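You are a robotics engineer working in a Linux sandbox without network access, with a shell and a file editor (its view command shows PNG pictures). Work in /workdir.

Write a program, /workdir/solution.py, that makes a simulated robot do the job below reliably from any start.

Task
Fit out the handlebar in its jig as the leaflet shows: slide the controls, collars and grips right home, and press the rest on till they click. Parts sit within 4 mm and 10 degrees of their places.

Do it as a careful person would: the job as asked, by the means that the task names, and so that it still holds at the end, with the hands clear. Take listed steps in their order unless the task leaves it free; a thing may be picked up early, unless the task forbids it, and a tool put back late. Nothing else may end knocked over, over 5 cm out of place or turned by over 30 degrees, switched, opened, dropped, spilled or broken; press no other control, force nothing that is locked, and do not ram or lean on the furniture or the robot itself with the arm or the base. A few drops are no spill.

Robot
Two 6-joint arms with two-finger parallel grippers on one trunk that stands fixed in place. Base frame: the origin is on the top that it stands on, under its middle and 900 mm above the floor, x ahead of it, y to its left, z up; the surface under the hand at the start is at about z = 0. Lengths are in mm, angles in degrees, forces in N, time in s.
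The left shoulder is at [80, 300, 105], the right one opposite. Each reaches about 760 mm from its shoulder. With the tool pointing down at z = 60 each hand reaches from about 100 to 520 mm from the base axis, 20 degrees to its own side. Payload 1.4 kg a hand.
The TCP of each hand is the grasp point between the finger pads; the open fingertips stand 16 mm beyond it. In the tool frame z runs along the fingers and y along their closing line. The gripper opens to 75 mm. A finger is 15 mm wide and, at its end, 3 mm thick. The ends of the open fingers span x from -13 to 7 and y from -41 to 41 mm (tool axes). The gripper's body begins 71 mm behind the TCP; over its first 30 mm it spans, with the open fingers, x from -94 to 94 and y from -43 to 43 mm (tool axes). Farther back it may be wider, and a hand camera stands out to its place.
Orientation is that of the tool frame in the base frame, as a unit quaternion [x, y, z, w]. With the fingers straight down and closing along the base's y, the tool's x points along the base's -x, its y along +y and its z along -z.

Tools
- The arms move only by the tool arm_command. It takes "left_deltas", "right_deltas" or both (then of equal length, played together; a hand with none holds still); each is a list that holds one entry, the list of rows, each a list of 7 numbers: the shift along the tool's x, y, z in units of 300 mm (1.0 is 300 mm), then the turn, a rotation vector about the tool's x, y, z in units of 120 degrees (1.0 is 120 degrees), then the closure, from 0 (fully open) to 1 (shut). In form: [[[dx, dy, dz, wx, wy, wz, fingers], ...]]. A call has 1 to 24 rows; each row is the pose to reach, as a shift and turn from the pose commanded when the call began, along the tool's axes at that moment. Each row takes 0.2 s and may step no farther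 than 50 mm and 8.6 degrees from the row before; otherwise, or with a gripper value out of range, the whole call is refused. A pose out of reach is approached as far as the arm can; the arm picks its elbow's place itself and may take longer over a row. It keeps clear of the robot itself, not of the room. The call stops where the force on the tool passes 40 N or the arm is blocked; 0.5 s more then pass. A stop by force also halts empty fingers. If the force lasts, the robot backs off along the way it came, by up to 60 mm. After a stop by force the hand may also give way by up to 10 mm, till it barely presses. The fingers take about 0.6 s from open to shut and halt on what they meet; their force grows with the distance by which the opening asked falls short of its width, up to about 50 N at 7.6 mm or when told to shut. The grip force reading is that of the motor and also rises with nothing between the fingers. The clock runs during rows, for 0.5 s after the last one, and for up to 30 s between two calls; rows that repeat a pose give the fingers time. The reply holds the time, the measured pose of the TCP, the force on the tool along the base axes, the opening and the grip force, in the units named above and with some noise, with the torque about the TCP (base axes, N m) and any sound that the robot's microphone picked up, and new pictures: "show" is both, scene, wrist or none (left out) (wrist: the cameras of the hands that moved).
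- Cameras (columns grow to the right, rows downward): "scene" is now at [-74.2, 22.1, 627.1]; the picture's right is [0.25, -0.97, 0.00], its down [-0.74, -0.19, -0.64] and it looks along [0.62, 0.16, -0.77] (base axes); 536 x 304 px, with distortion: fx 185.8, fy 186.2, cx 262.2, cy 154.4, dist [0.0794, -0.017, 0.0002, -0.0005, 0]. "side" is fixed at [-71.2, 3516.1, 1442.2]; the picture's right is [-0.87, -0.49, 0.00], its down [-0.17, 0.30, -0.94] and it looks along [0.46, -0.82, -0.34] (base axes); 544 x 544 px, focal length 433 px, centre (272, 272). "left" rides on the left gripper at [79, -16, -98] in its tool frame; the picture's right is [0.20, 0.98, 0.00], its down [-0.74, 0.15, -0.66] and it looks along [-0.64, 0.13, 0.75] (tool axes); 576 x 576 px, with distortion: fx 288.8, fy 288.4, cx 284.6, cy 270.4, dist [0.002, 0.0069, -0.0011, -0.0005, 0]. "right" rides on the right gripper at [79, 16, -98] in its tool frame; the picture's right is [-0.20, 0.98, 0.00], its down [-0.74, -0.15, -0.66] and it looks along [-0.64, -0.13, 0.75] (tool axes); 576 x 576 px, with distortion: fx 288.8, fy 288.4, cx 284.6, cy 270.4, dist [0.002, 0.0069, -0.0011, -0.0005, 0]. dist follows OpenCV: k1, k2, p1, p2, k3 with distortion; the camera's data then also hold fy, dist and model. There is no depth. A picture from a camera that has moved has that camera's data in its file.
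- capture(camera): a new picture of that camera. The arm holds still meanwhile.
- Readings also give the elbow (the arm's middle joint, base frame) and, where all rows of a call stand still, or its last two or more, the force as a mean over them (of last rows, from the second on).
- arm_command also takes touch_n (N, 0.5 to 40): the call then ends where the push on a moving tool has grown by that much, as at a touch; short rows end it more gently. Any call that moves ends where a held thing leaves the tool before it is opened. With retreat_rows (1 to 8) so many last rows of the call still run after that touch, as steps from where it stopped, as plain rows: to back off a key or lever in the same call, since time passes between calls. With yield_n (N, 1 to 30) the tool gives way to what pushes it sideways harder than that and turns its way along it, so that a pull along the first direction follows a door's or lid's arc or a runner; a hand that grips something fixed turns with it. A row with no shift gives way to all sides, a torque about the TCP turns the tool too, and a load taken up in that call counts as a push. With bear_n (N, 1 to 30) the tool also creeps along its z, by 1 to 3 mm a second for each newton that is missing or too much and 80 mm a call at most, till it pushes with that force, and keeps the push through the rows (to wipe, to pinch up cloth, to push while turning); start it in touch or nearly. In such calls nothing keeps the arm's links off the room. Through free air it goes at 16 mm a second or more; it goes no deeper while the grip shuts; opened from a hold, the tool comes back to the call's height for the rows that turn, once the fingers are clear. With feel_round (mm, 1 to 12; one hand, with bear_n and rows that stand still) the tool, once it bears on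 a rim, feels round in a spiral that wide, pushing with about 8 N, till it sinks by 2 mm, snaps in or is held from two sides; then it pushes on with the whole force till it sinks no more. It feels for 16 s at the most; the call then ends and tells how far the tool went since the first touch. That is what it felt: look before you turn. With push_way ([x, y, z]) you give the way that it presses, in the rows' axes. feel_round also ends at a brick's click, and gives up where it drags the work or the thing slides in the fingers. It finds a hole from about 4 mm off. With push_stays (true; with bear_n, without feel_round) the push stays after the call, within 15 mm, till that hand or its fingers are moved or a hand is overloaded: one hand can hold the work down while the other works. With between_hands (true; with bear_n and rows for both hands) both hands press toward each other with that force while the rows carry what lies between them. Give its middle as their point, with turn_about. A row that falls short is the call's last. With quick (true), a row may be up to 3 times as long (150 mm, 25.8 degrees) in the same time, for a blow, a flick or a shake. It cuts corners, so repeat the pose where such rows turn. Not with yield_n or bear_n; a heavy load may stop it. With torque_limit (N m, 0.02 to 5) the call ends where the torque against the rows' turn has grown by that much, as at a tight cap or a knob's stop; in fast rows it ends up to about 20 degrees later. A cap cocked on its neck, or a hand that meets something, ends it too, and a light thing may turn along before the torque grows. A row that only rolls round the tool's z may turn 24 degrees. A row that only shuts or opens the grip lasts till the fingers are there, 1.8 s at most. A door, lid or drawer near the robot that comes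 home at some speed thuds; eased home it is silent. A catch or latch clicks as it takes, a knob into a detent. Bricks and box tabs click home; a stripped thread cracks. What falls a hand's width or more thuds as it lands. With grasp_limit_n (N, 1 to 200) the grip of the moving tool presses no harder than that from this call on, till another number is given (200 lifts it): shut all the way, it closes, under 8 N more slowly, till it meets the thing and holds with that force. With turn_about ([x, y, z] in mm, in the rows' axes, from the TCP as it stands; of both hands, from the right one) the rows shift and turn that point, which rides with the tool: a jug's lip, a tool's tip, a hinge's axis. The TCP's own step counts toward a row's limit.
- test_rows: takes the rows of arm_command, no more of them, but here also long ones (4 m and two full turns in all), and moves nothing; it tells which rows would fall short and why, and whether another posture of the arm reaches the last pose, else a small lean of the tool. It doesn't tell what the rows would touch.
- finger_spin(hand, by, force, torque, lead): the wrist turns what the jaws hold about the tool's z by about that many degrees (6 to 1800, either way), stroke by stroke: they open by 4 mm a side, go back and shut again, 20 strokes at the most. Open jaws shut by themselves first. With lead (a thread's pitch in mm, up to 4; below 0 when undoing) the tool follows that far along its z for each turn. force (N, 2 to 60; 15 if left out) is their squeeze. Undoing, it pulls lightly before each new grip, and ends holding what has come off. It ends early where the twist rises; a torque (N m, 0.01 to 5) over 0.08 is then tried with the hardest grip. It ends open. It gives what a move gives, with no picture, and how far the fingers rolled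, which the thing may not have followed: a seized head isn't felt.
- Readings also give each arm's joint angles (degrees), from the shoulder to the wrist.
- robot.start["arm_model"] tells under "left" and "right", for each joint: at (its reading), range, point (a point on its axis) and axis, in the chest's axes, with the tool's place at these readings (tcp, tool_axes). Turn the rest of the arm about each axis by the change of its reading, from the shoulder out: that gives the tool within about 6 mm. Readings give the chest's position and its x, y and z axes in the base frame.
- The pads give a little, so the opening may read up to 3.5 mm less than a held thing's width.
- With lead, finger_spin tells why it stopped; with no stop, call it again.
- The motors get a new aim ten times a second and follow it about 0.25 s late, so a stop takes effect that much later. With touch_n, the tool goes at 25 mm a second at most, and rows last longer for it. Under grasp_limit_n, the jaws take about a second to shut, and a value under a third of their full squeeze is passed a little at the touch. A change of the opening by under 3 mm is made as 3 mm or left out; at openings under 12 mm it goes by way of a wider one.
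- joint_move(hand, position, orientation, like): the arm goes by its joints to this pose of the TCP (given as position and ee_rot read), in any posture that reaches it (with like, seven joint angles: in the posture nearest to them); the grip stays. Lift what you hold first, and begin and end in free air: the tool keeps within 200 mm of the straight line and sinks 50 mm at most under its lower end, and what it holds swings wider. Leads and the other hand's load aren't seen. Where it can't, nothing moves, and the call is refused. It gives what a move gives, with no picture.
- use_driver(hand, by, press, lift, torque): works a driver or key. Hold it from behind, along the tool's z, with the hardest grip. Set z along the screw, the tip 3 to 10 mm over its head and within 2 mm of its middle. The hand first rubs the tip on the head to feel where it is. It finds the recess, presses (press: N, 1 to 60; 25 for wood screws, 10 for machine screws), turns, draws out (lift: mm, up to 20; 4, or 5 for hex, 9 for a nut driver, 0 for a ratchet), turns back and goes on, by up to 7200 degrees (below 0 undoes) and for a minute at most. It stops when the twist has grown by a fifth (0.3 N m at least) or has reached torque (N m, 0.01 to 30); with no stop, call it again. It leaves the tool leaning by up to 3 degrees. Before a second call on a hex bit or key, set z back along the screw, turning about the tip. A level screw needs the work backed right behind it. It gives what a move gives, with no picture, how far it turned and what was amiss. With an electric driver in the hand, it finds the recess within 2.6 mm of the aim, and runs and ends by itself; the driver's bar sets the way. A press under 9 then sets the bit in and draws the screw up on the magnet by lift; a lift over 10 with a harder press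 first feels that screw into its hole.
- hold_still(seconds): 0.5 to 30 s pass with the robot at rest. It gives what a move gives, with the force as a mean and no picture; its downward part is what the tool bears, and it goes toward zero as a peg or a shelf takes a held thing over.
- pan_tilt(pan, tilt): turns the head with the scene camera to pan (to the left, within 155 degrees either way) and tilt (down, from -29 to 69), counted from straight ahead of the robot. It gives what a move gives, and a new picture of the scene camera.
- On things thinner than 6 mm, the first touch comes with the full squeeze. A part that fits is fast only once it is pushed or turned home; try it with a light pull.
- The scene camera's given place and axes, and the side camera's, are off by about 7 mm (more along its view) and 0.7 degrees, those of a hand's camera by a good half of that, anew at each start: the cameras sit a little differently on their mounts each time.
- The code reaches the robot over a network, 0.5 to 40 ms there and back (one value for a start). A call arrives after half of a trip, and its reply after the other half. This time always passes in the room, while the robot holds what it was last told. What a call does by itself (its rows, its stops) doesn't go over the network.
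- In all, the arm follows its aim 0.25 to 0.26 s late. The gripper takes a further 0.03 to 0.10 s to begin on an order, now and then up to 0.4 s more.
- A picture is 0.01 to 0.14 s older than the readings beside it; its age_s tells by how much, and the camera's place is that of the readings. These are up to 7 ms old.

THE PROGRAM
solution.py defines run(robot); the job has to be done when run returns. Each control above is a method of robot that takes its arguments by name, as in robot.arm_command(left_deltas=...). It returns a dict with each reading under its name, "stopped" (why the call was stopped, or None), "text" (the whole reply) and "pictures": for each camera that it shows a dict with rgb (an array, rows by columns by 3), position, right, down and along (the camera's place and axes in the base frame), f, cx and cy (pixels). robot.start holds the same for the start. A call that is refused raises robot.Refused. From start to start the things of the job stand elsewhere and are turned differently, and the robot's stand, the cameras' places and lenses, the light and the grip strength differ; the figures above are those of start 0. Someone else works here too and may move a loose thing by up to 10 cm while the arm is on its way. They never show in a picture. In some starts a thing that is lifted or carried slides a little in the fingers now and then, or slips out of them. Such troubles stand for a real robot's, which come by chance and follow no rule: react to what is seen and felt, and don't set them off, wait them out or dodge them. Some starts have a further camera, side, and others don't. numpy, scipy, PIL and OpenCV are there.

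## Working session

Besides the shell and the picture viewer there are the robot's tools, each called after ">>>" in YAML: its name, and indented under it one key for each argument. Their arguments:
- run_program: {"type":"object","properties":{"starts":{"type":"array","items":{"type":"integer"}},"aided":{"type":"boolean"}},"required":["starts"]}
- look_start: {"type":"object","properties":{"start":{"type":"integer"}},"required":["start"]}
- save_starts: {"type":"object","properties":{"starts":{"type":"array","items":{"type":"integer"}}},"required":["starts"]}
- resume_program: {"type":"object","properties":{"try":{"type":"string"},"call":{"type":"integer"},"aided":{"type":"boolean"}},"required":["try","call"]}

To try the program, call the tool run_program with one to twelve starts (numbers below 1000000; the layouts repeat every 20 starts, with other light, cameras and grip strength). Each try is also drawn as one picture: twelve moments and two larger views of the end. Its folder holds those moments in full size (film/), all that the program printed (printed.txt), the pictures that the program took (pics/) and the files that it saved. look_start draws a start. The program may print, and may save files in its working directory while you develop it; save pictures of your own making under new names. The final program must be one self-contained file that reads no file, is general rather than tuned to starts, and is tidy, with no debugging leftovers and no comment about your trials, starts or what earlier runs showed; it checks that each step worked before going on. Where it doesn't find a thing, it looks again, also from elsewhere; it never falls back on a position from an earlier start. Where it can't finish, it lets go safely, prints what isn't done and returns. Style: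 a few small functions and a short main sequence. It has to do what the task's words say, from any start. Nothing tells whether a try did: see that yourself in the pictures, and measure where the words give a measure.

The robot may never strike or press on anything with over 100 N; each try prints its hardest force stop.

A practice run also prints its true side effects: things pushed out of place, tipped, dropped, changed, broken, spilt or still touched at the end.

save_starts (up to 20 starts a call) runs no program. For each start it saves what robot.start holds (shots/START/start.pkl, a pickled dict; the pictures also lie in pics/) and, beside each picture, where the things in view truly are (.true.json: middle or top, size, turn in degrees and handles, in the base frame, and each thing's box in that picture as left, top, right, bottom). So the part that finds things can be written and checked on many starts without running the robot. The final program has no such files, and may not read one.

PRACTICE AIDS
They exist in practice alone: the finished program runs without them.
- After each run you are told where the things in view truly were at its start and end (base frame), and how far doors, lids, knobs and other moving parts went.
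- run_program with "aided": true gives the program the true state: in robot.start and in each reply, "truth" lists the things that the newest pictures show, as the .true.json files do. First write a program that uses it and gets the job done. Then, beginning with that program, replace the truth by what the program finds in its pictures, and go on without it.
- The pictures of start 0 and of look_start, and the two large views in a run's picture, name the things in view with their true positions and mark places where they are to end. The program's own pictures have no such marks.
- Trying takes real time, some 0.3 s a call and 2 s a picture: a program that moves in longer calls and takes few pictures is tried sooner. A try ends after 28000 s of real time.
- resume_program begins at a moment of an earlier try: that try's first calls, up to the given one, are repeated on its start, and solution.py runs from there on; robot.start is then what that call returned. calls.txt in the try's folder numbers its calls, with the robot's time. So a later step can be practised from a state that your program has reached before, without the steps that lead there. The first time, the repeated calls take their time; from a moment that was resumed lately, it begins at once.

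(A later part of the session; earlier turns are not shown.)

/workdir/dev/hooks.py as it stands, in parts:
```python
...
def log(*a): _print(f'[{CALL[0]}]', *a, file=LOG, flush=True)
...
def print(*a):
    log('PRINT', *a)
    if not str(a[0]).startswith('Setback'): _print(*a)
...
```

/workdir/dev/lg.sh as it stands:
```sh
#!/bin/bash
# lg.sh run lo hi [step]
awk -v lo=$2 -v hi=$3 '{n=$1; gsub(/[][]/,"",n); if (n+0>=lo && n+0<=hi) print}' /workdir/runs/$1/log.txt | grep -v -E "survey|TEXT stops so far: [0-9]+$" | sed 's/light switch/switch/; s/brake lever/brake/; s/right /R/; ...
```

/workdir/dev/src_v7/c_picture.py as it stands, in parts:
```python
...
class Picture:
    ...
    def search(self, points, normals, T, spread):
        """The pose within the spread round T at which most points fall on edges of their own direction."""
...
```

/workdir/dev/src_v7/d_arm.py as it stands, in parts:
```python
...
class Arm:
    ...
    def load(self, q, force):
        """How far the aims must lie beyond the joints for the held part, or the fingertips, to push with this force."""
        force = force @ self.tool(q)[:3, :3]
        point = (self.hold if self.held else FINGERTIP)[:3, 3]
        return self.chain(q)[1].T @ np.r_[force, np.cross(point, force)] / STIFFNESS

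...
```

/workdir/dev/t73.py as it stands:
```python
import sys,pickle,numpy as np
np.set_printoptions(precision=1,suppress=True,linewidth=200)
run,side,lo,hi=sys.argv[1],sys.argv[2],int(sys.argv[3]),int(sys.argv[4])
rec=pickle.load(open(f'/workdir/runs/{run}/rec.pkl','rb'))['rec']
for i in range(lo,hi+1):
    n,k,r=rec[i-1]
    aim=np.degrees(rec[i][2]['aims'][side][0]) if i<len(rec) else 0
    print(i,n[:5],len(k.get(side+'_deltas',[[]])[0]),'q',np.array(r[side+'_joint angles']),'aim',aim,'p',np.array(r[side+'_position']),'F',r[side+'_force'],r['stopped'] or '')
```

View /tmp/a.png

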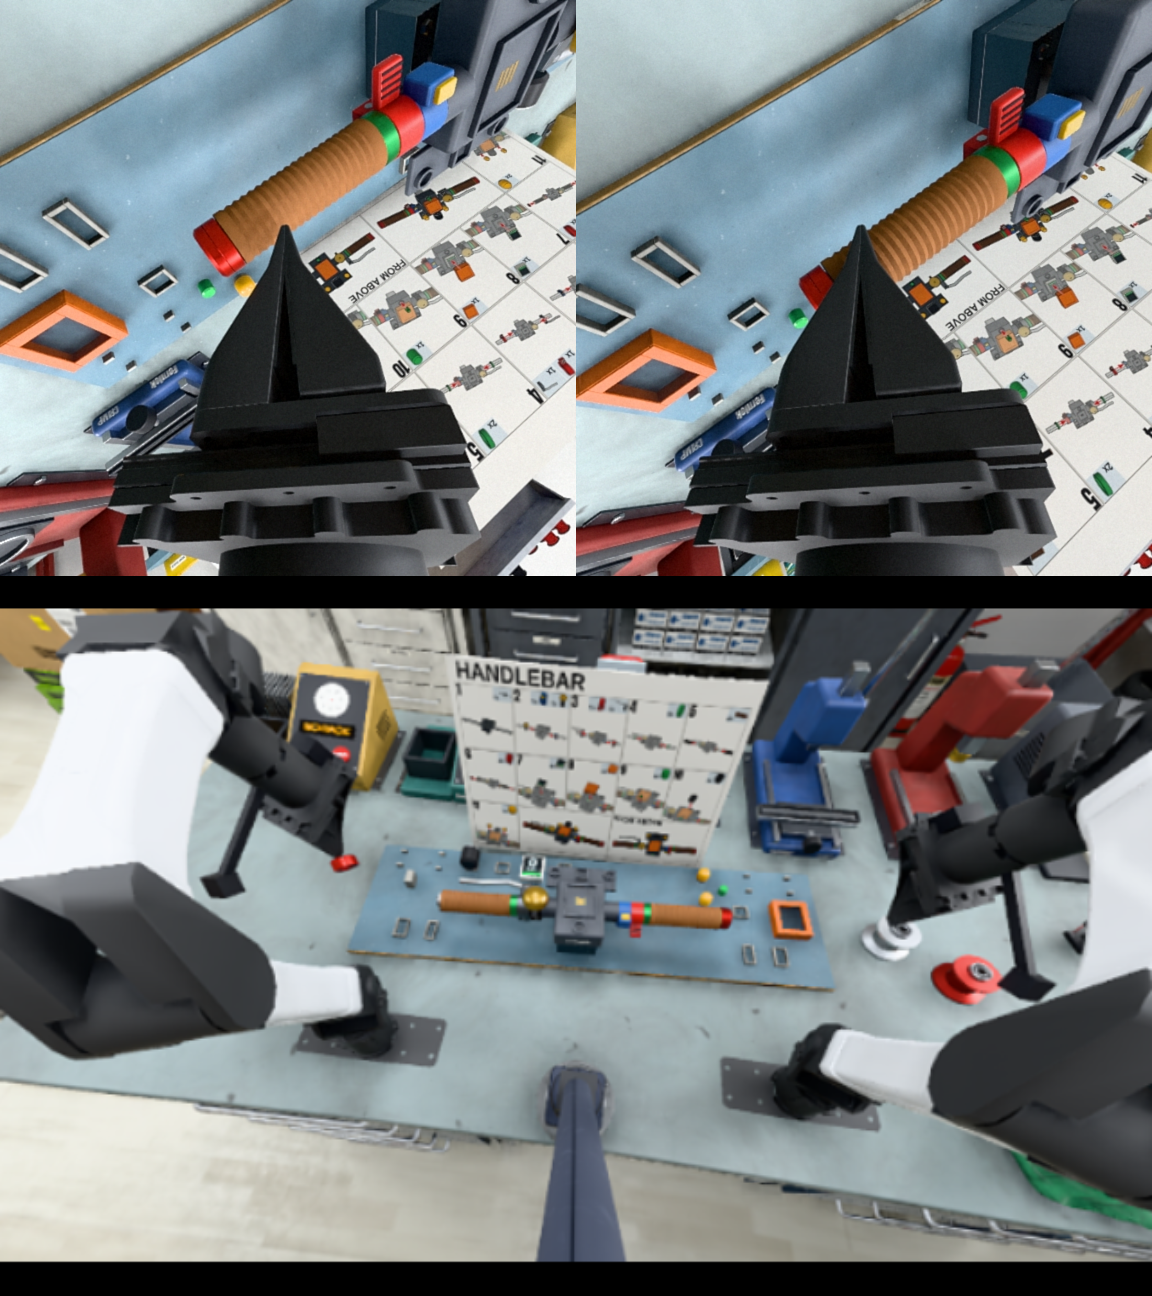

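```bash
cd /workdir; grep -l -i "poke\|back_up" runs/0*/log.txt | tr '\n' ' '; ls dev/*.py | tr '\n' ' '; python dev/t73.py 022_start83 left 351 372 | cut -c1-170
```

```text
runs/019_start53/log.txt runs/019_start56/log.txt runs/020_start50/log.txt runs/020_start67/log.txt runs/022_start82/log.txt runs/022_start83/log.txt dev/ba.py dev/core.py dev/crop.py dev/dry.py dev/e1.py dev/e2.py dev/e3.py dev/e4.py dev/e5.py dev/e6.py dev/e7.py dev/ed.py dev/ex1.py dev/ex2.py dev/ex3.py dev/ex4.py dev/fing.py dev/full.py dev/hooks.py dev/jl.py dev/jq.py dev/lib0.py dev/model0.py dev/model1.py dev/montage.py dev/rp.py dev/scene.py dev/sim.py dev/smoke.py dev/sv.py dev/t1.py dev/t10.py dev/t11.py dev/t12.py dev/t13.py dev/t14.py dev/t15.py dev/t16.py dev/t17.py dev/t18.py dev/t19.py dev/t2.py dev/t20.py dev/t21.py dev/t22.py dev/t23.py dev/t24.py dev/t25.py dev/t26.py dev/t27.py dev/t28.py dev/t29.py dev/t3.py dev/t30.py dev/t31.py dev/t32.py dev/t33.py dev/t34.py dev/t35.py dev/t36.py dev/t37.py dev/t38.py dev/t39.py dev/t4.py dev/t40.py dev/t41.py dev/t42.py dev/t43.py dev/t44.py dev/t45.py dev/t46.py dev/t47.py dev/t48.py dev/t49.py dev/t5.py dev/t50.py dev/t51.py dev/t52.py dev/t53.py dev/t54.py dev/t55.py dev/t56.py dev/t57.py dev/t58.py dev/t59.py dev/t6.py dev/t60.py dev/t61.py dev/t62.py dev/t63.py dev/t64.py dev/t65.py dev/t66.py dev/t67.py dev/t68.py dev/t69.py dev/t7.py dev/t70.py dev/t71.py dev/t72.py dev/t73.py dev/t74.py dev/t75.py dev/t76.py dev/t77.py dev/t8.py dev/t9.py dev/tools.py dev/view.py dev/vis.py 351 arm_c 9 q [-26.4 -14.7   0.  125.6  67.4  56.7 -19.1] aim [-26.5 -14.4 126.5  66.3  55.5 -19.6] p [245.9 303.6 107. ] F [-0.4, 0.3, 2.3] 
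352 arm_c 2 q [-26.4 -14.7   0.  125.6  67.4  56.7 -19.1] aim [-26.5 -14.4 126.5  66.3  55.5 -19.6] p [245.9 303.6 107. ] F [0.1, 0.5, 0.6] 
353 arm_c 6 q [-24.5 -15.3   0.  126.   66.3  57.  -17.1] aim [-24.  -16.1 126.8  65.7  57.3 -16.2] p [248.  298.2 106.7] F [1.0, 3.1, 1.3] 
354 arm_c 9 q [-24.3 -15.5   0.  126.2  66.7  56.8 -16.6] aim [-22.7 -16.  127.4  71.   48.  -14. ] p [246.1 295.8 107.2] F [0.8, 11.5, 1.7] 
355 arm_c 6 q [-24.2 -15.5   0.  126.2  66.9  56.7 -16.6] aim [-21.8 -16.1 128.   73.8  43.5 -12.4] p [245.8 294.8 107.4] F [0.7, 16.1, 0.0] 
356 arm_c 6 q [-24.1 -15.6   0.  126.3  67.   56.5 -16.6] aim [-21.1 -16.1 128.3  76.4  39.2 -11.3] p [245.  293.6 107.7] F [1.0, 21.5, 1.2] 
357 arm_c 6 q [-23.9 -15.7   0.  126.3  67.   56.3 -16.4] aim [-20.3 -16.2 128.7  78.9  34.7 -10.3] p [244.8 292.2 108.2] F [1.4, 26.1, 1.0] 
358 arm_c 9 q [-24.2 -15.9   0.  126.3  65.9  57.1 -16.3] aim [-23.6 -16.4 126.9  66.2  56.7 -15.7] p [248.3 296.9 107.2] F [0.6, 3.8, 1.3] 
359 arm_c 3 q [-24.2 -15.9   0.  126.3  65.8  57.3 -16. ] aim [-23.9 -16.6 126.9  65.1  57.5 -15.6] p [248.6 297.2 107.2] F [2.0, 2.9, 1.2] 
360 joint 0 q [-24.2 -15.9   0.  126.3  65.8  57.3 -15.9] aim [-23.9 -16.6 126.9  65.1  57.5 -15.6] p [248.6 297.2 107.2] F [-0.3, 3.3, 1.8] 
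361 arm_c 0 q [-24.2 -15.9   0.  126.3  65.8  57.3 -15.9] aim [-23.9 -16.6 126.9  65.1  57.5 -15.6] p [248.6 297.2 107.1] F [0.6, 2.2, 2.1] 
362 joint 0 q [-24.2 -15.9   0.  126.3  65.8  57.3 -15.9] aim [-23.9 -16.6 126.9  65.1  57.5 -15.6] p [248.6 297.2 107.1] F [0.2, 1.7, 0.3] 
363 arm_c 0 q [-23.8 -15.9   0.  127.1  67.   56.3 -15.5] aim [-23.9 -16.6 126.9  65.1  57.5 -15.6] p [241.7 290.1 106.1] F [0.5, -3.1, 0.2] 
364 joint 0 q [-23.8 -15.9   0.  127.5  67.   56.4 -15.5] aim [-23.9 -16.6 126.9  65.1  57.5 -15.6] p [239.9 289.8 104.2] F [0.2, -2.3, 0.2] 
365 joint 0 q [-23.8 -15.9   0.  127.5  67.   56.4 -15.5] aim [-23.9 -16.6 126.9  65.1  57.5 -15.6] p [239.9 289.8 104.2] F [0.9, -2.7, 0.2] 
366 arm_c 0 q [-23.8 -15.9   0.  127.5  67.   56.4 -15.5] aim [-23.9 -16.6 126.9  65.1  57.5 -15.6] p [240.  289.7 104.2] F [1.4, -2.6, 0.1] 
367 arm_c 0 q [-23.7 -16.    0.  127.6  67.7  55.5 -15.4] aim [-23.9 -16.6 126.9  65.1  57.5 -15.6] p [238.3 285.6 106.3] F [-0.3, -4.5, -0.8] 
368 joint 0 q [-23.6 -16.    0.  127.6  67.6  55.2 -15.2] aim [-23.9 -16.6 126.9  65.1  57.5 -15.6] p [238.5 284.8 106.9] F [0.0, -5.2, -0.5] 
369 joint 0 q [-23.7 -16.    0.  127.7  66.2  56.2 -15.4] aim [-23.9 -16.6 126.9  65.1  57.5 -15.6] p [242.5 289.4 103.8] F [1.1, -1.6, -0.1] 
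370 arm_c 0 q [-23.7 -16.    0.  127.7  65.9  56.3 -15.4] aim [-23.9 -16.6 126.9  65.1  57.5 -15.6] p [243.2 290.3 103.7] F [0.1, -0.5, -0.1] 
371 arm_c 0 q [-23.7 -16.    0.  127.6  65.9  56.6 -15.4] aim [-23.9 -16.6 126.9  65.1  57.5 -15.6] p [243.  291.2 103.3] F [0.2, -0.7, 0.0] 
372 joint 0 q [-23.7 -16.    0.  127.6  65.9  56.6 -15.4] aim [-23.9 -16.6 126.9  65.1  57.5 -15.6] p [243.1 291.2 103.4] F [0.8, -0.7, 0.4] 
```

```bash
cd /workdir && ls runs | sed 's/_start.*//' | sort | uniq -c | tr '\n' ' '; echo; cat dev/e7.py | head -40; cat dev/t42.py
```

```text
      1 002       1 003       1 004       2 005       1 006       3 007       2 008       2 009       4 010      12 011      12 012      12 013      12 014       3 015      12 017      12 019      12 020      12 022 
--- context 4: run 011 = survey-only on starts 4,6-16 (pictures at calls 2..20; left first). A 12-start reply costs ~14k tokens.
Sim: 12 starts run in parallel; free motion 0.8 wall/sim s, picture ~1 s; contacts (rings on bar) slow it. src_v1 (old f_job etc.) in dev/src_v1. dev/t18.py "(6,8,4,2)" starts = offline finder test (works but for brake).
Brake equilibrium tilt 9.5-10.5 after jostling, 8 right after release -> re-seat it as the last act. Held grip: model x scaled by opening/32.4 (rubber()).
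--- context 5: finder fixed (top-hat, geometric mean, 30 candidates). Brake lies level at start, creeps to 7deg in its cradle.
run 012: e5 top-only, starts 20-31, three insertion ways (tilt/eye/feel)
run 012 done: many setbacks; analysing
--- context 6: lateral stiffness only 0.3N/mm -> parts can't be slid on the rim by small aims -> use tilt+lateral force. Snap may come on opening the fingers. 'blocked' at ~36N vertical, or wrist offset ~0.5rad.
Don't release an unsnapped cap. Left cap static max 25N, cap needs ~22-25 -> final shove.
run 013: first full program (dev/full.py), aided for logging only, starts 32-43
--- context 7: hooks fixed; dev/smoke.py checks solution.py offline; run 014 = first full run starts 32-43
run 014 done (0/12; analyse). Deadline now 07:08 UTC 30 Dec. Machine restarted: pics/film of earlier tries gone
VAR = [2]; OFF = [np.zeros(3)]
_draw = draw
def draw(arm, T, wall):
    if VAR[0] == 0:
        play(pushing(arm, shifted(T, -2.5 * wall), -UP, 3), wait=1)
        play(pushing(arm, shifted(T, wall), 2.2 * wall - 2 * UP, 4, shake=1.5))
    elif VAR[0] == 1:
        play(pushing(arm, shifted(T, -2.5 * wall), -2 * UP, 3), wait=1)
        for s in (-1, 0.7, 2.2): play(pushing(arm, shifted(T, s * wall), -3.2 * UP, 3, shake=1.5))
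    else: _draw(arm, T, wall)
_align = align
def align(arm, target, parts):
    _align(arm, target, parts); arm.hold = inv(arm.tool()) @ shifted(arm.tool() @ arm.hold, OFF[0])
_has = has_caught
def has_caught(part, view):
    c = _has(part, view); miss, ray = part.pose[:3, 3] - part.before_home(1.3)[:3, 3], unit(part.pose[:3, 3] - view.camera[:3, 3])
    side = unit(np.cross(ray, UP))
    log('TRY', part.name, '|', VAR[0], int(c), part.tries, part.heard, '%.1f %.1f %.1f' % (miss @ ray, miss @ side, miss @ np.cross(side, ray)), '|', OFF[0][:2], truth(part), 'z', part.pose[2, 3].round(1))
    return c
def experiment(robot):
    arms, parts = [Arm(robot, side) for side in ("right", "left")], leaflet()
    survey(arms, parts); n = which(robot); rng = np.random.default_rng(n)
    for i, part in enumerate(parts[10:]):
        try:
            arm = hand_for(part, arms); park([a for a in arms if a is not arm], parts)
            pick(arm, part, parts)
            travel(arm, part.before_home(part.entry + 20) @ inv(arm.hold), parts); look(arm, parts)
            a = rng.uniform(0, 7); OFF[0] = 1.2 * np.array([np.cos(a), np.sin(a), 0])
            for k in range(3):
                VAR[0] = (n + i + k) % 3
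                insert(arm, part, parts); has_caught(part, look(arm, parts))
                if part.heard > 0: part.caught = True; break
                arm.move(shifted(arm.tool(), UP * 12), pace=4)
        except Setback as e:
            log('SETBACK trial', e)
            with suppress(Setback): recover(arm, parts)
        VAR[0], OFF[0] = 2, np.zeros(3)
        try: persist(arms, [part], parts)
        except Setback as e:
            print(e)
# force step at which each part snapped (reading before / ramp index)
import pickle,sys,glob,re,numpy as np
for d in sorted(glob.glob(f'/workdir/runs/{sys.argv[1]}_start*')):
    rec=pickle.load(open(d+'/rec.pkl','rb'))['rec']; o=[]; part=None
    for l in open(d+'/log.txt'):
        m=re.match(r'\[(\d+)\] PLAN (.*) (left|right) t.* ([\d.]+)$',l.strip())
        if m: part,side,w=m[2],m[3],float(m[4])
        m=re.match(r'\[(\d+)\] >> press',l)
        if m:
            c=int(m[1]); F=[]; s=''
            for i in range(c,min(c+12,len(rec))):
                n,k,r=rec[i]
                if k.get('show'): break
                f=np.linalg.norm(r[side+'_force'])
                if 'snap' in str(r.get('heard')): s+='%.0f<%s '%(max(F,default=0),'*'*str(r.get('heard')).count('snap'))
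                F.append(f)
            o.append(part.replace('left ','L').replace('right ','R')[:5]+('(p)' if w==0 else '')+' '+(s or 'NO%.0f '%max(F)))
    print(d[-2:],'| '.join(o)[:230])
```

```bash
cd /workdir && cat > dev/t78.py <<'EOF'
# cap presses: per call forces, sounds, stops
import pickle,sys,glob,re,numpy as np
for run in sys.argv[1:]:
  for d in sorted(glob.glob(f'/workdir/runs/{run}_start*')):
    rec=pickle.load(open(d+'/rec.pkl','rb'))['rec']; part=None; tcp={}
    for l in open(d+'/log.txt'):
        m=re.match(r'\[(\d+)\] PLAN (.*) (left|right) t',l)
        if m: part=m[2]
        m=re.match(r'\[(\d+)\] held (\w+) end cap.*tcp \[(.*?)\].*true-est \[(.*?)\]',l)
        if m: tcp[m[2]]=(np.array(m[3].split(),float)[1:],)
        m=re.match(r'\[(\d+)\] >> press',l)
        if m and 'cap' in part:
            c=int(m[1]); s=[]
            for i in range(c,min(c+18,len(rec))):
                n,k,r=rec[i]
                if k.get('show') or 'grasp_limit_n' in k: break
                if n!='arm_command': continue
                st=re.search(r'row (\d+) \((\w)\w+ hand\): (.*?);',r['text'])
                s.append('%.0f/%.0f'%(-r['right_force'][1],r['left_force'][1])+'*'*str(r.get('heard')).count('snap')+('[%s%s of %d %s]'%(st[2],st[1],len(k['left_deltas'][0]),'out' if 'outside' in st[3] else 'blk' if 'blocked' in st[3] else st[3][:12]) if st else ''))
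            print(d[-11:-8],d[-2:],'R',*tcp['right'],'L',*tcp['left'],' '.join(s[:-2]))
EOF
python dev/t78.py 017 020 022; grep -h -o "stopped in row.*;" runs/0[12]*/log.txt | sed 's/row [0-9]*//' | sort | uniq -c
```

```text
017 32 R [12.3  9.6] L [ 9.  11.6] 10/10 15/12* 19/19* -1/-1 -1/-0
017 34 R [11.2  9.9] L [7.7 9.3] 9/9 14/12 19/17** -0/-1 -0/-1
017 39 R [11.  12.9] L [ 8.8 12.1] 9/9 14/15 20/20** 2/0 0/-1
017 40 R [12.2  9.6] L [ 8.4 11.5] 12/8 17/15* 20/20 24/24 0/2*[l5 of 6 blk] 2/1 2/1
017 44 R [10.4  9.9] L [ 7.8 10.4] 10/11 15/16 19/20** -0/1 -0/-1
017 45 R [9.9 9.9] L [ 8.5 12.5] 9/10 16/14 19/19 23/22 0/-0**[l5 of 6 blk] -0/1 -2/1
017 46 R [11.3  8.6] L [ 8.4 10.6] 9/9 14/14 19/20 24/24* 0/1*[l5 of 6 blk] -1/-1 -1/-1
017 48 R [11.6  8.8] L [ 7.6 10.8] 10/9 15/13 20/17* 26/23 1/2*[l5 of 6 out] -0/0 0/1
017 49 R [10.7  9.2] L [ 8.6 11.3] 8/10 14/14 17/18* 23/25* 2/1 1/-2
017 51 R [10.1 13.7] L [ 9.7 10.5] 9/10 13/15 18/19 25/25* 0/1*[l5 of 7 blk] -2/-1 -0/-1
020 46 R [10.5 10. ] L [ 9.2 11.4] 12/10 16/16 19/20 21/21**
020 47 R [10.2 10.3] L [8.  9.9] 10/10 14/15* 21/21*
020 50 R [7.8 9.9] L [ 7.2 10.6] 11/12 16/15 20/19* 26/26*
020 64 R [ 8.8 10.4] L [ 9.1 11.6] 10/11 14/13 19/19 25/26* 2/2*[l5 of 6 blk]
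020 65 R [ 9. 10.] L [ 8.9 10.5] 11/11 15/15* 21/23*
020 66 R [ 9.9 10.1] L [ 7.2 12.4] 12/12 17/15 20/19* 26/26*
020 67 R [ 9.1 10.4] L [ 8.3 10.9] 11/10 15/14* 18/20*
020 68 R [10.8  9.4] L [ 9.  11.8] 11/9 17/14* 23/21*
020 69 R [ 8.4 10.2] L [ 8.1 10.5] 10/11 15/17 20/20 26/25**
020 71 R [ 7.4 10.8] L [ 7.9 10.2] 12/10 15/16 21/19 25/24* 2/3*[l5 of 6 blk]
022 72 R [ 7.6 11.2] L [ 8.  12.8] 11/10 16/16* 22/22*
022 73 R [ 8.9 12.3] L [ 8.3 12.3] 10/9 16/14 20/20* 26/25*
022 75 R [ 8.2 10.9] L [ 8.2 13. ] 10/8 16/14* 20/20*
022 76 R [ 7.9 11.2] L [ 8.2 13. ] 11/11 16/16**
022 77 R [10.  13.7] L [ 6.9 11.4] 11/9 15/15 19/18 25/24**
022 78 R [ 6.9 10.9] L [ 7.8 12.9] 9/9 14/14 21/18* 24/24 1/3*[l5 of 7 blk]
022 79 R [ 8.6 11.2] L [ 8.8 12.2] 12/11 14/16 20/20* 25/24 2/2*[l5 of 7 blk]
022 80 R [ 7.7 12. ] L [ 7.6 13.5] 12/10 16/15 19/20 25/26**
022 81 R [ 9. 11.] L [ 9.2 14.1] 10/10 17/14* 21/20*
022 82 R [ 7.3 10.8] L [ 9.4 14.3] 11/10 16/14 20/21* 24/23*
022 83 R [ 6.8 11.1] L [ 9.1 12.2] 11/10 15/15 19/19 1/2*[r7 of 7 out] 2/3[l21 of 24 blk] 0/3[l21 of 24 blk] 2/2[l20 of 24 blk]
022 83 R [ 6.8 11.1] L [ 9.1 12.2] 10/12 16/16 21/22 26/26*
      2 stopped in  (left hand): it sank and bears again, or is held from two sides;
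     40 stopped in  (left hand): the arm was blocked (hand on something outside);
     11 stopped in  (left hand): the arm was blocked;
      7 stopped in  (left hand): the force on the tool passed its limit at 40 N (the readings are from after the stop);
      1 stopped in  (left hand): the force on the tool passed its limit at 41 N (the readings are from after the stop);
      1 stopped in  (left hand): the force on the tool passed its limit at 42 N (the readings are from after the stop);
     35 stopped in  (left hand): the held thing left the tool;
      1 stopped in  (right hand): it sank and bears again, or is held from two sides;
     29 stopped in  (right hand): the arm was blocked (hand on something outside);
     24 stopped in  (right hand): the arm was blocked;
      1 stopped in  (right hand): the force on the tool passed its limit at 40 N (the readings are from after the stop);
     32 stopped in  (right hand): the held thing left the tool;
```

```bash
cd /workdir && diff dev/src_v6/b_things.py src/b_things.py | grep -A1 -i "cap\|^>.*3.5" | cut -c1-170; grep -h "PLAN left end cap" runs/02*/log.txt | cut -c1-100 | awk '{print $10,$NF}' | tr '\n' ';'; echo; for s in 77 83 72 75; do grep -h -m1 "TEXT.*left end cap\|seen left end cap" runs/022_start$s/log.txt | cut -c1-12; done; python dev/t73.py 022_start83 left 293 299 | cut -c1-150;  python dev/t73.py 022_start83 right 306 313 | cut -c1-170; python dev/t73.py 022_start83 left 306 313 | cut -c1-170
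```

```text
<         *pair("end cap", CAP, [(0.54, 0.13, 0.08)], BAR_END, holds((0, 3.5, -4.5), 31.4, [-90], [30, 24, 18])),
<         Part("display", DISPLAY, [(0.48, 0.91, 0.63)], pose((6, 0, 12)), 0,
--
>         *pair("end cap", CAP, [(0.54, 0.13, 0.08)], BAR_END,
>               holds((0, 3.5, -3), 31.4, [-90], [18]) + holds((0, 3.5, -1.5), 31.4, [-90], [18])),
>         Part("display", DISPLAY, [(0.48, 0.91, 0.63)], pose((6, 0, 12)), 0.4,
18 0.05;18 1.00;18 0.00;18 0.14;18 0.69;18 0.01;18 0.45;18 0.14;18 0.01;18 0.11;18 0.12;18 0.14;18 0.89;18 0.17;18 0.34;18 0.01;18 0.01;18 0.15;18 0.09;18 0.01;18 0.30;18 0.02;33 1.00;
[433] seen l
[290] seen l
[281] seen l
[335] seen l
293 arm_c 2 q [ -23.5  -13.5    0.   134.5   65.1   74.5 -111.7] aim [ -23.3  -12.7  135.2   64.4   73.7 -111.1] p [235.7 371.1  41.5] F [-0.2, 0.1, 1
294 arm_c 4 q [ -23.4  -12.8    0.   134.5   65.2   74.2 -111.4] aim [ -23.1  -12.3  135.1   64.4   73.2 -111. ] p [234.9 369.5  39.5] F [-0.7, 1.1, 1
295 arm_c 2 q [ -23.4  -12.8    0.   134.5   65.2   74.2 -111.4] aim [ -23.1  -12.3  135.1   64.4   73.2 -111. ] p [234.9 369.4  39.4] F [-1.3, 1.1, 1
296 arm_c 3 q [ -23.4  -12.8    0.   134.5   65.1   74.2 -111.4] aim [ -23.1  -12.3  135.1   64.4   73.2 -111. ] p [235.2 369.5  39.4] F [0.1, 1.1, 0.
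297 arm_c 9 q [ -23.7  -14.7    0.   128.2   73.4   74.2 -111.5] aim [ -23.8  -15.4  127.2   74.1   73.4 -111.7] p [234.8 370.2  72.6] F [0.2, -0.8, -
298 arm_c 2 q [ -23.7  -14.7    0.   128.1   73.4   74.2 -111.5] aim [ -23.8  -15.4  127.2   74.1   73.4 -111.7] p [234.9 370.2  72.7] F [0.8, -0.5, -
299 arm_c 6 q [ -6.9 -18.3   0.  122.5  77.1  73.1 -93.2] aim [ -6.8 -18.9 121.3  77.8  72.1 -93. ] p [246.  315.9 107.7] F [0.4, 0.1, -2.9] 
306 arm_c 0 q [ 38.7 -12.1   0.  119.2  58.4  75.3 -48.6] aim [ 39.2 -12.3 118.8  56.8  72.7 -48.5] p [ 248.1 -135.9  105.6] F [-0.7, -1.8, 2.3] 
307 arm_c 11 q [ 38.8 -12.1   0.  119.2  57.8  75.2 -48.6] aim [ 40.4 -12.5 117.3  48.6  66.2 -48.7] p [ 249.6 -133.9  106. ] F [-0.4, -11.2, 0.0] 
308 arm_c 8 q [ 38.8 -12.1   0.  119.2  57.5  75.1 -48.6] aim [ 41.2 -12.7 116.7  43.1  62.3 -48.7] p [ 250.8 -133.1  106.4] F [0.0, -15.0, 0.2] 
309 arm_c 7 q [ 38.8 -12.1   0.  119.2  57.1  75.1 -48.6] aim [ 41.9 -12.7 116.   38.1  58.3 -48.7] p [ 251.7 -131.9  106.7] F [-1.4, -19.4, 1.4] 
310 arm_c 7 q [ 38.8 -12.1   0.  119.1  58.4  75.3 -48.7] aim [ 38.8 -12.1 119.1  58.4  75.3 -48.7] p [ 247.9 -135.7  106. ] F [-0.7, -0.6, 0.7] stopped in row 7 (right h
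311 joint 0 q [ 38.7 -12.1   0.  119.1  58.5  75.4 -48.6] aim [ 38.8 -12.1 119.1  58.4  75.3 -48.7] p [ 247.9 -136.5  105.8] F [0.2, -0.8, 0.5] 
312 joint 0 q [ 38.7 -12.1   0.  119.1  58.5  75.4 -48.6] aim [ 38.8 -12.1 119.1  58.4  75.3 -48.7] p [ 247.9 -136.5  105.8] F [-0.5, -1.4, 0.1] 
313 arm_c 24 q [ 38.8 -12.1   0.  119.1  58.5  75.3 -48.6] aim [ 38.8 -12.1 119.1  58.5  75.3 -48.6] p [ 248.  -135.8  106.1] F [0.6, -2.0, -0.1] stopped in row 21 (left 
306 arm_c 2 q [  1.  -19.4   0.  123.4  74.3  73.4 -85.1] aim [  1.1 -19.2 123.6  74.1  70.7 -85.4] p [247.5 291.  106.8] F [-0.5, 2.0, 1.2] 
307 arm_c 11 q [  1.2 -19.3   0.  123.4  74.4  72.9 -85. ] aim [  2.3 -19.4 122.9  73.2  61.7 -85.2] p [247.6 288.8 107. ] F [-0.9, 9.5, -0.7] 
308 arm_c 8 q [  1.3 -19.3   0.  123.4  74.4  72.6 -85. ] aim [  3.2 -19.3 122.8  72.7  55.9 -85.1] p [247.4 287.9 107.3] F [-0.6, 15.1, -0.7] 
309 arm_c 7 q [  1.4 -19.3   0.  123.3  74.4  72.3 -84.9] aim [  4.  -19.3 122.8  72.   50.4 -85.1] p [247.4 286.8 107.3] F [-2.0, 18.8, -1.6] 
310 arm_c 7 q [  1.1 -19.3   0.  123.4  74.4  73.  -85.1] aim [  4.  -19.3 122.8  72.   50.4 -85.1] p [247.6 289.5 107.2] F [0.5, 2.5, 0.9] stopped in row 7 (right hand):
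311 joint 0 q [  1.1 -19.3   0.  123.4  74.5  73.1 -85.1] aim [  1.1 -19.3 123.4  74.4  73.  -85.1] p [247.5 289.8 107.2] F [-0.4, 1.2, 0.6] 
312 joint 0 q [  1.1 -19.4   0.  123.4  74.4  73.1 -85.1] aim [  1.1 -19.3 123.4  74.4  73.  -85.1] p [247.4 290.2 107.2] F [-0.1, 1.0, 0.3] 
313 arm_c 24 q [  1.1 -19.3   0.  123.4  74.4  72.8 -85.3] aim [  1.1 -19.3 123.4  74.4  73.  -85.1] p [247.7 289.  107.2] F [-0.6, 3.3, -1.0] stopped in row 21 (left han
```

```bash
cd /workdir && export OMP_NUM_THREADS=1 OPENBLAS_NUM_THREADS=1; python dev/rp.py /tmp/a.png 3 3 -f 022_start77:548:220,180,350,310 :555:220,180,350,310 :564:220,180,350,310 :566:220,180,350,310 :571:220,180,350,310 :590:220,180,350,310 2>&1 | tail -3; W=170 dev/lg.sh 022_start77 648 802 | grep -v "TEXT joint F\|recover\|SETBACK" | head -60
```

```text
[648] UNSEEN key q 23 rel [143.1 -243.8 -92.3 0. 0. 0. ] tcp [-9.5 -1.7 54.1] f [-1.8 -2.1 -1.1] op 26.6 
[648] PRINT Setback: the key is not where it was.
[670] MISSING key
[688] found key [-8.2 0.8] 15
[688] >> pick
[688] PLAN key Rt 1445.3 lean 25 [30, 15] 13.6 merit 0.57 
[690] seen key q 51 rel [153. -249.9 -92.1 0. 0. -0. ] tcp [-19.6 2.5 53.4] f [-2.3 -1.9 -0.4] op 26.6 
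[690] PRINT Setback: the key has been moved.
[693] >> pick
[693] PLAN key Rt 1458.7 lean 25 [15, 15] 13.6 merit 0.57 
[695] seen key q 45 rel [164.6 -262.2 -92. 0. 0. -0. ] tcp [-18.2 8.8 55.3] f [0.8 0.7 1.1] op 26.6 
[695] PRINT Setback: the key has been moved.
[698] >> pick
[698] PLAN key Rt 1468.5 lean 25 [15, 15] 13.6 merit 0.57 
[700] seen key q 71 rel [143.4 -246.5 -92.6 -0. -0.1 -0. ] tcp [15.1 -18.4 57. ] f [0.4 0.3 1.3] op 26.6 d [-0.4 0.5 -0.4] -91 t 0
[700] PRINT Setback: the key has been moved.
[703] >> pick
[703] PLAN key Rt 1478.9 lean 25 [15, 15] 13.6 merit 0.57 
[705] UNSEEN key q 22 rel [143.4 -246.5 -92.3 0. 0. 0. ] tcp [-6.7 -3.3 57.9] f [1.1 -0.8 1.3] op 26.6 
[705] PRINT Setback: the key is not where it was.
[727] MISSING key
[745] found key [-8.1 1.5] 45
[745] >> pick
[745] PLAN key Rt 1560.5 lean 25 [60, 15] 13.6 merit 0.48 
[747] seen key q 46 rel [142.1 -264.6 -92.4 -0.1 0. -0. ] tcp [-7.5 16.8 54.2] f [-2.3 -2. -0.8] op 26.6 
[747] PRINT Setback: the key has been moved.
[750] >> pick
[750] PLAN key Rt 1573.5 lean 25 [0, 0] 13.6 merit 0.77 
[752] UNSEEN key q 35 rel [142.1 -264.6 -92.3 0. 0. 0. ] tcp [-7.1 -1.1 57. ] f [0.3 -0.5 1.2] op 26.6 
[752] PRINT Setback: the key is not where it was.
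[774] MISSING key
[792] found key [-7.7 1.5] 45
[792] >> pick
[792] PLAN key Rt 1655.1 lean 25 [60, 15] 13.6 merit 0.48 
[794] UNSEEN key q 36 rel [142.3 -242.5 -92.3 0. 0. 0. ] tcp [-8.1 -1.5 55.1] f [-2.8 -2.4 -1. ] op 26.6 
[794] PRINT Setback: the key is not where it was.
[794] PRINT Giving up: the key could not be found.
[794] >> put_away
[797] >> put_away
[802] PRINT Not fitted: key, lamp, Rsignal, Lsignal
[802] END cpu 173.516380829 time 1677.9
```

View /tmp/a.png

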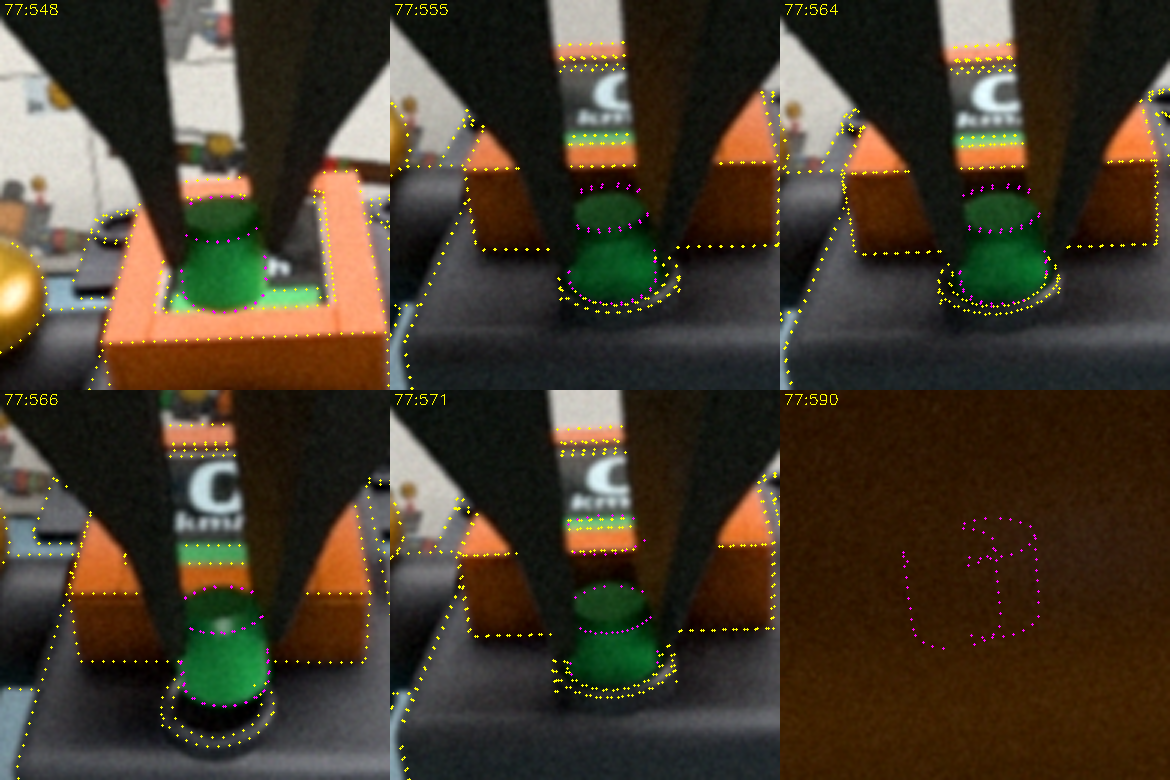

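```bash
cd /workdir && export OMP_NUM_THREADS=1 OPENBLAS_NUM_THREADS=1; python dev/rp.py /tmp/a.png 0.65 3 -f 022_start77:541 :543 :606 :648 :700 :794 2>&1 | tail -3; python dev/t73.py 022_start77 right 792 801 | cut -c1-170;  python dev/t73.py 022_start77 left 792 801 | cut -c1-170; W=170 dev/lg.sh 022_start77 536 546
```

```text
792 arm_c 0 q [-18.7 -28.3   0.  112.8  79.4  77.6 -37.1] aim [-19.  -28.4 111.6  80.3  76.5 -38. ] p [ 221.  -344.1  178.5] F [-0.6, 1.2, -1.4] 
793 arm_c 12 q [ 24.5  -2.2   0.  120.8  37.4  92.8   6.7] aim [ 24.7  -1.6 119.5  36.3  93.5   7.3] p [ 344.6 -173.7   66.8] F [-2.2, -1.9, -1.5] 
794 arm_c 2 q [ 24.5  -2.2   0.  120.8  37.4  92.8   6.7] aim [ 24.5  -2.2 120.8  37.4  92.8   6.7] p [ 344.9 -173.5   66.9] F [-2.8, -2.4, -1.0] 
795 joint 0 q [ 24.4  -2.2   0.  120.8  37.4  92.7   6.6] aim [ 24.5  -2.2 120.8  37.4  92.8   6.7] p [ 344.8 -173.8   67. ] F [1.4, 0.1, -0.1] 
796 arm_c 3 q [ 24.4  -2.2   0.  120.8  37.4  92.7   6.6] aim [ 24.5  -2.2 120.8  37.4  92.8   6.7] p [ 344.8 -173.8   67. ] F [0.3, -0.6, 1.3] 
797 arm_c 10 q [ 24.6  -4.9   0.  114.8  46.2  92.7   6.7] aim [ 24.9  -6.  113.3  47.3  93.3   7.3] p [ 339.4 -175.4  103.7] F [0.7, -0.9, -2.7] 
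798 joint 0 q [ 24.6  -4.9   0.  114.8  46.2  92.7   6.7] aim [ 24.9  -6.  113.3  47.3  93.3   7.3] p [ 339.4 -175.4  103.9] F [-0.2, -0.1, -2.8] 
799 arm_c 0 q [ 24.6  -4.9   0.  114.8  46.2  92.7   6.7] aim [ 24.9  -6.  113.3  47.3  93.3   7.3] p [ 339.5 -175.2  104.1] F [0.0, -1.0, -2.5] 
800 arm_c 0 q [ 24.6  -5.    0.  114.7  46.2  92.8   6.7] aim [ 24.9  -6.  113.3  47.3  93.3   7.3] p [ 339.6 -175.2  104.5] F [-0.1, -0.7, -1.4] 
801 arm_c 11 q [-18.5 -28.6   0.  113.3  79.1  77.5 -36.9] aim [-19.  -28.4 111.3  80.4  76.5 -38. ] p [ 220.5 -343.   176.8] F [0.1, 0.6, -2.3] 
792 arm_c 6 q [-29.7 -29.9   0.  110.6  78.5  77.  -48.6] aim [-29.6 -30.  110.8  79.   76.2 -49.2] p [218.9 384.4 194.8] F [0.2, 0.0, 0.0] 
793 arm_c 0 q [-29.7 -29.9   0.  110.6  78.5  76.9 -48.6] aim [-29.6 -30.  110.8  79.   76.2 -49.2] p [218.8 384.2 194.7] F [1.2, 0.7, 0.3] 
794 arm_c 0 q [-29.7 -29.9   0.  110.6  78.5  76.9 -48.6] aim [-29.6 -30.  110.8  79.   76.2 -49.2] p [218.8 384.2 194.7] F [0.7, -0.8, 0.7] 
795 joint 0 q [-29.7 -29.9   0.  110.6  78.5  76.9 -48.6] aim [-29.6 -30.  110.8  79.   76.2 -49.2] p [218.8 384.2 194.7] F [0.0, -0.3, 1.0] 
796 arm_c 0 q [-29.7 -29.9   0.  110.6  78.5  76.9 -48.6] aim [-29.6 -30.  110.8  79.   76.2 -49.2] p [218.8 384.2 194.7] F [0.6, 0.1, -0.5] 
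797 arm_c 0 q [-29.7 -29.9   0.  110.6  78.5  76.9 -48.6] aim [-29.7 -29.9 110.6  78.5  77.  -48.6] p [218.7 384.2 194.7] F [0.8, -0.3, 0.2] 
798 joint 0 q [-29.6 -29.9   0.  110.6  78.4  77.  -48.5] aim [-29.7 -29.9 110.6  78.5  77.  -48.6] p [219.  384.1 194.6] F [-0.3, -0.5, 0.2] 
799 arm_c 3 q [-29.6 -29.9   0.  110.6  78.4  77.  -48.5] aim [-29.7 -29.9 110.6  78.5  77.  -48.6] p [219.  384.2 194.6] F [-0.2, 0.6, -0.5] 
800 arm_c 10 q [-28.5 -32.6   0.  102.9  81.7  79.7 -45.9] aim [-28.3 -33.  102.   82.3  80.4 -45.5] p [213.3 384.8 237.2] F [-1.2, 1.3, -3.5] 
801 arm_c 0 q [-28.5 -32.6   0.  102.8  81.8  79.8 -45.8] aim [-28.3 -33.  102.   82.3  80.4 -45.5] p [213.3 384.8 237.6] F [0.4, 1.1, -2.2] 
[537] seen key q 64 rel [150.2 -244.5 -92.5 -0. -0.1 0. ] tcp [-6.8 -0.6 56.9] f [0.1 0.8 1.5] op 25.3 d [-0.2 0.5 -0.5] -90 t 0
[539] seen key q 60 rel [150.8 -244.1 -92.7 0. 0. -0. ] tcp [-6.2 -1.5 27. ] f [0.4 0.8 0.3] op 25.3 d [-0.8 0.1 -0.3] -90 t 0
[541] seen key q 58 rel [151.8 -244.1 -92.5 0.1 -0. -0. ] tcp [-6. -1.8 26.2] f [-0.2 -0.7 0.2] op 25.3 d [-1.8 0.2 -0.5] -90 t 0
[543] seen key q 68 rel [151.1 -244.3 -92.9 -0. -0. -0. ] tcp [-5.2 -1.2 26.1] f [0.2 0.1 -0.1] op 25.3 d [-1.1 0.3 -0.1] -90 t 0
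[546] held key q 74 76 rel [151.5 -244.3 -62.7 -0. 0. 0. ] tcp [-5.5 -1.3 25.7] f [0. 1.2 -2.7] op 12.4 d [-1.5 0.3 -1.3] -90 t 0
```

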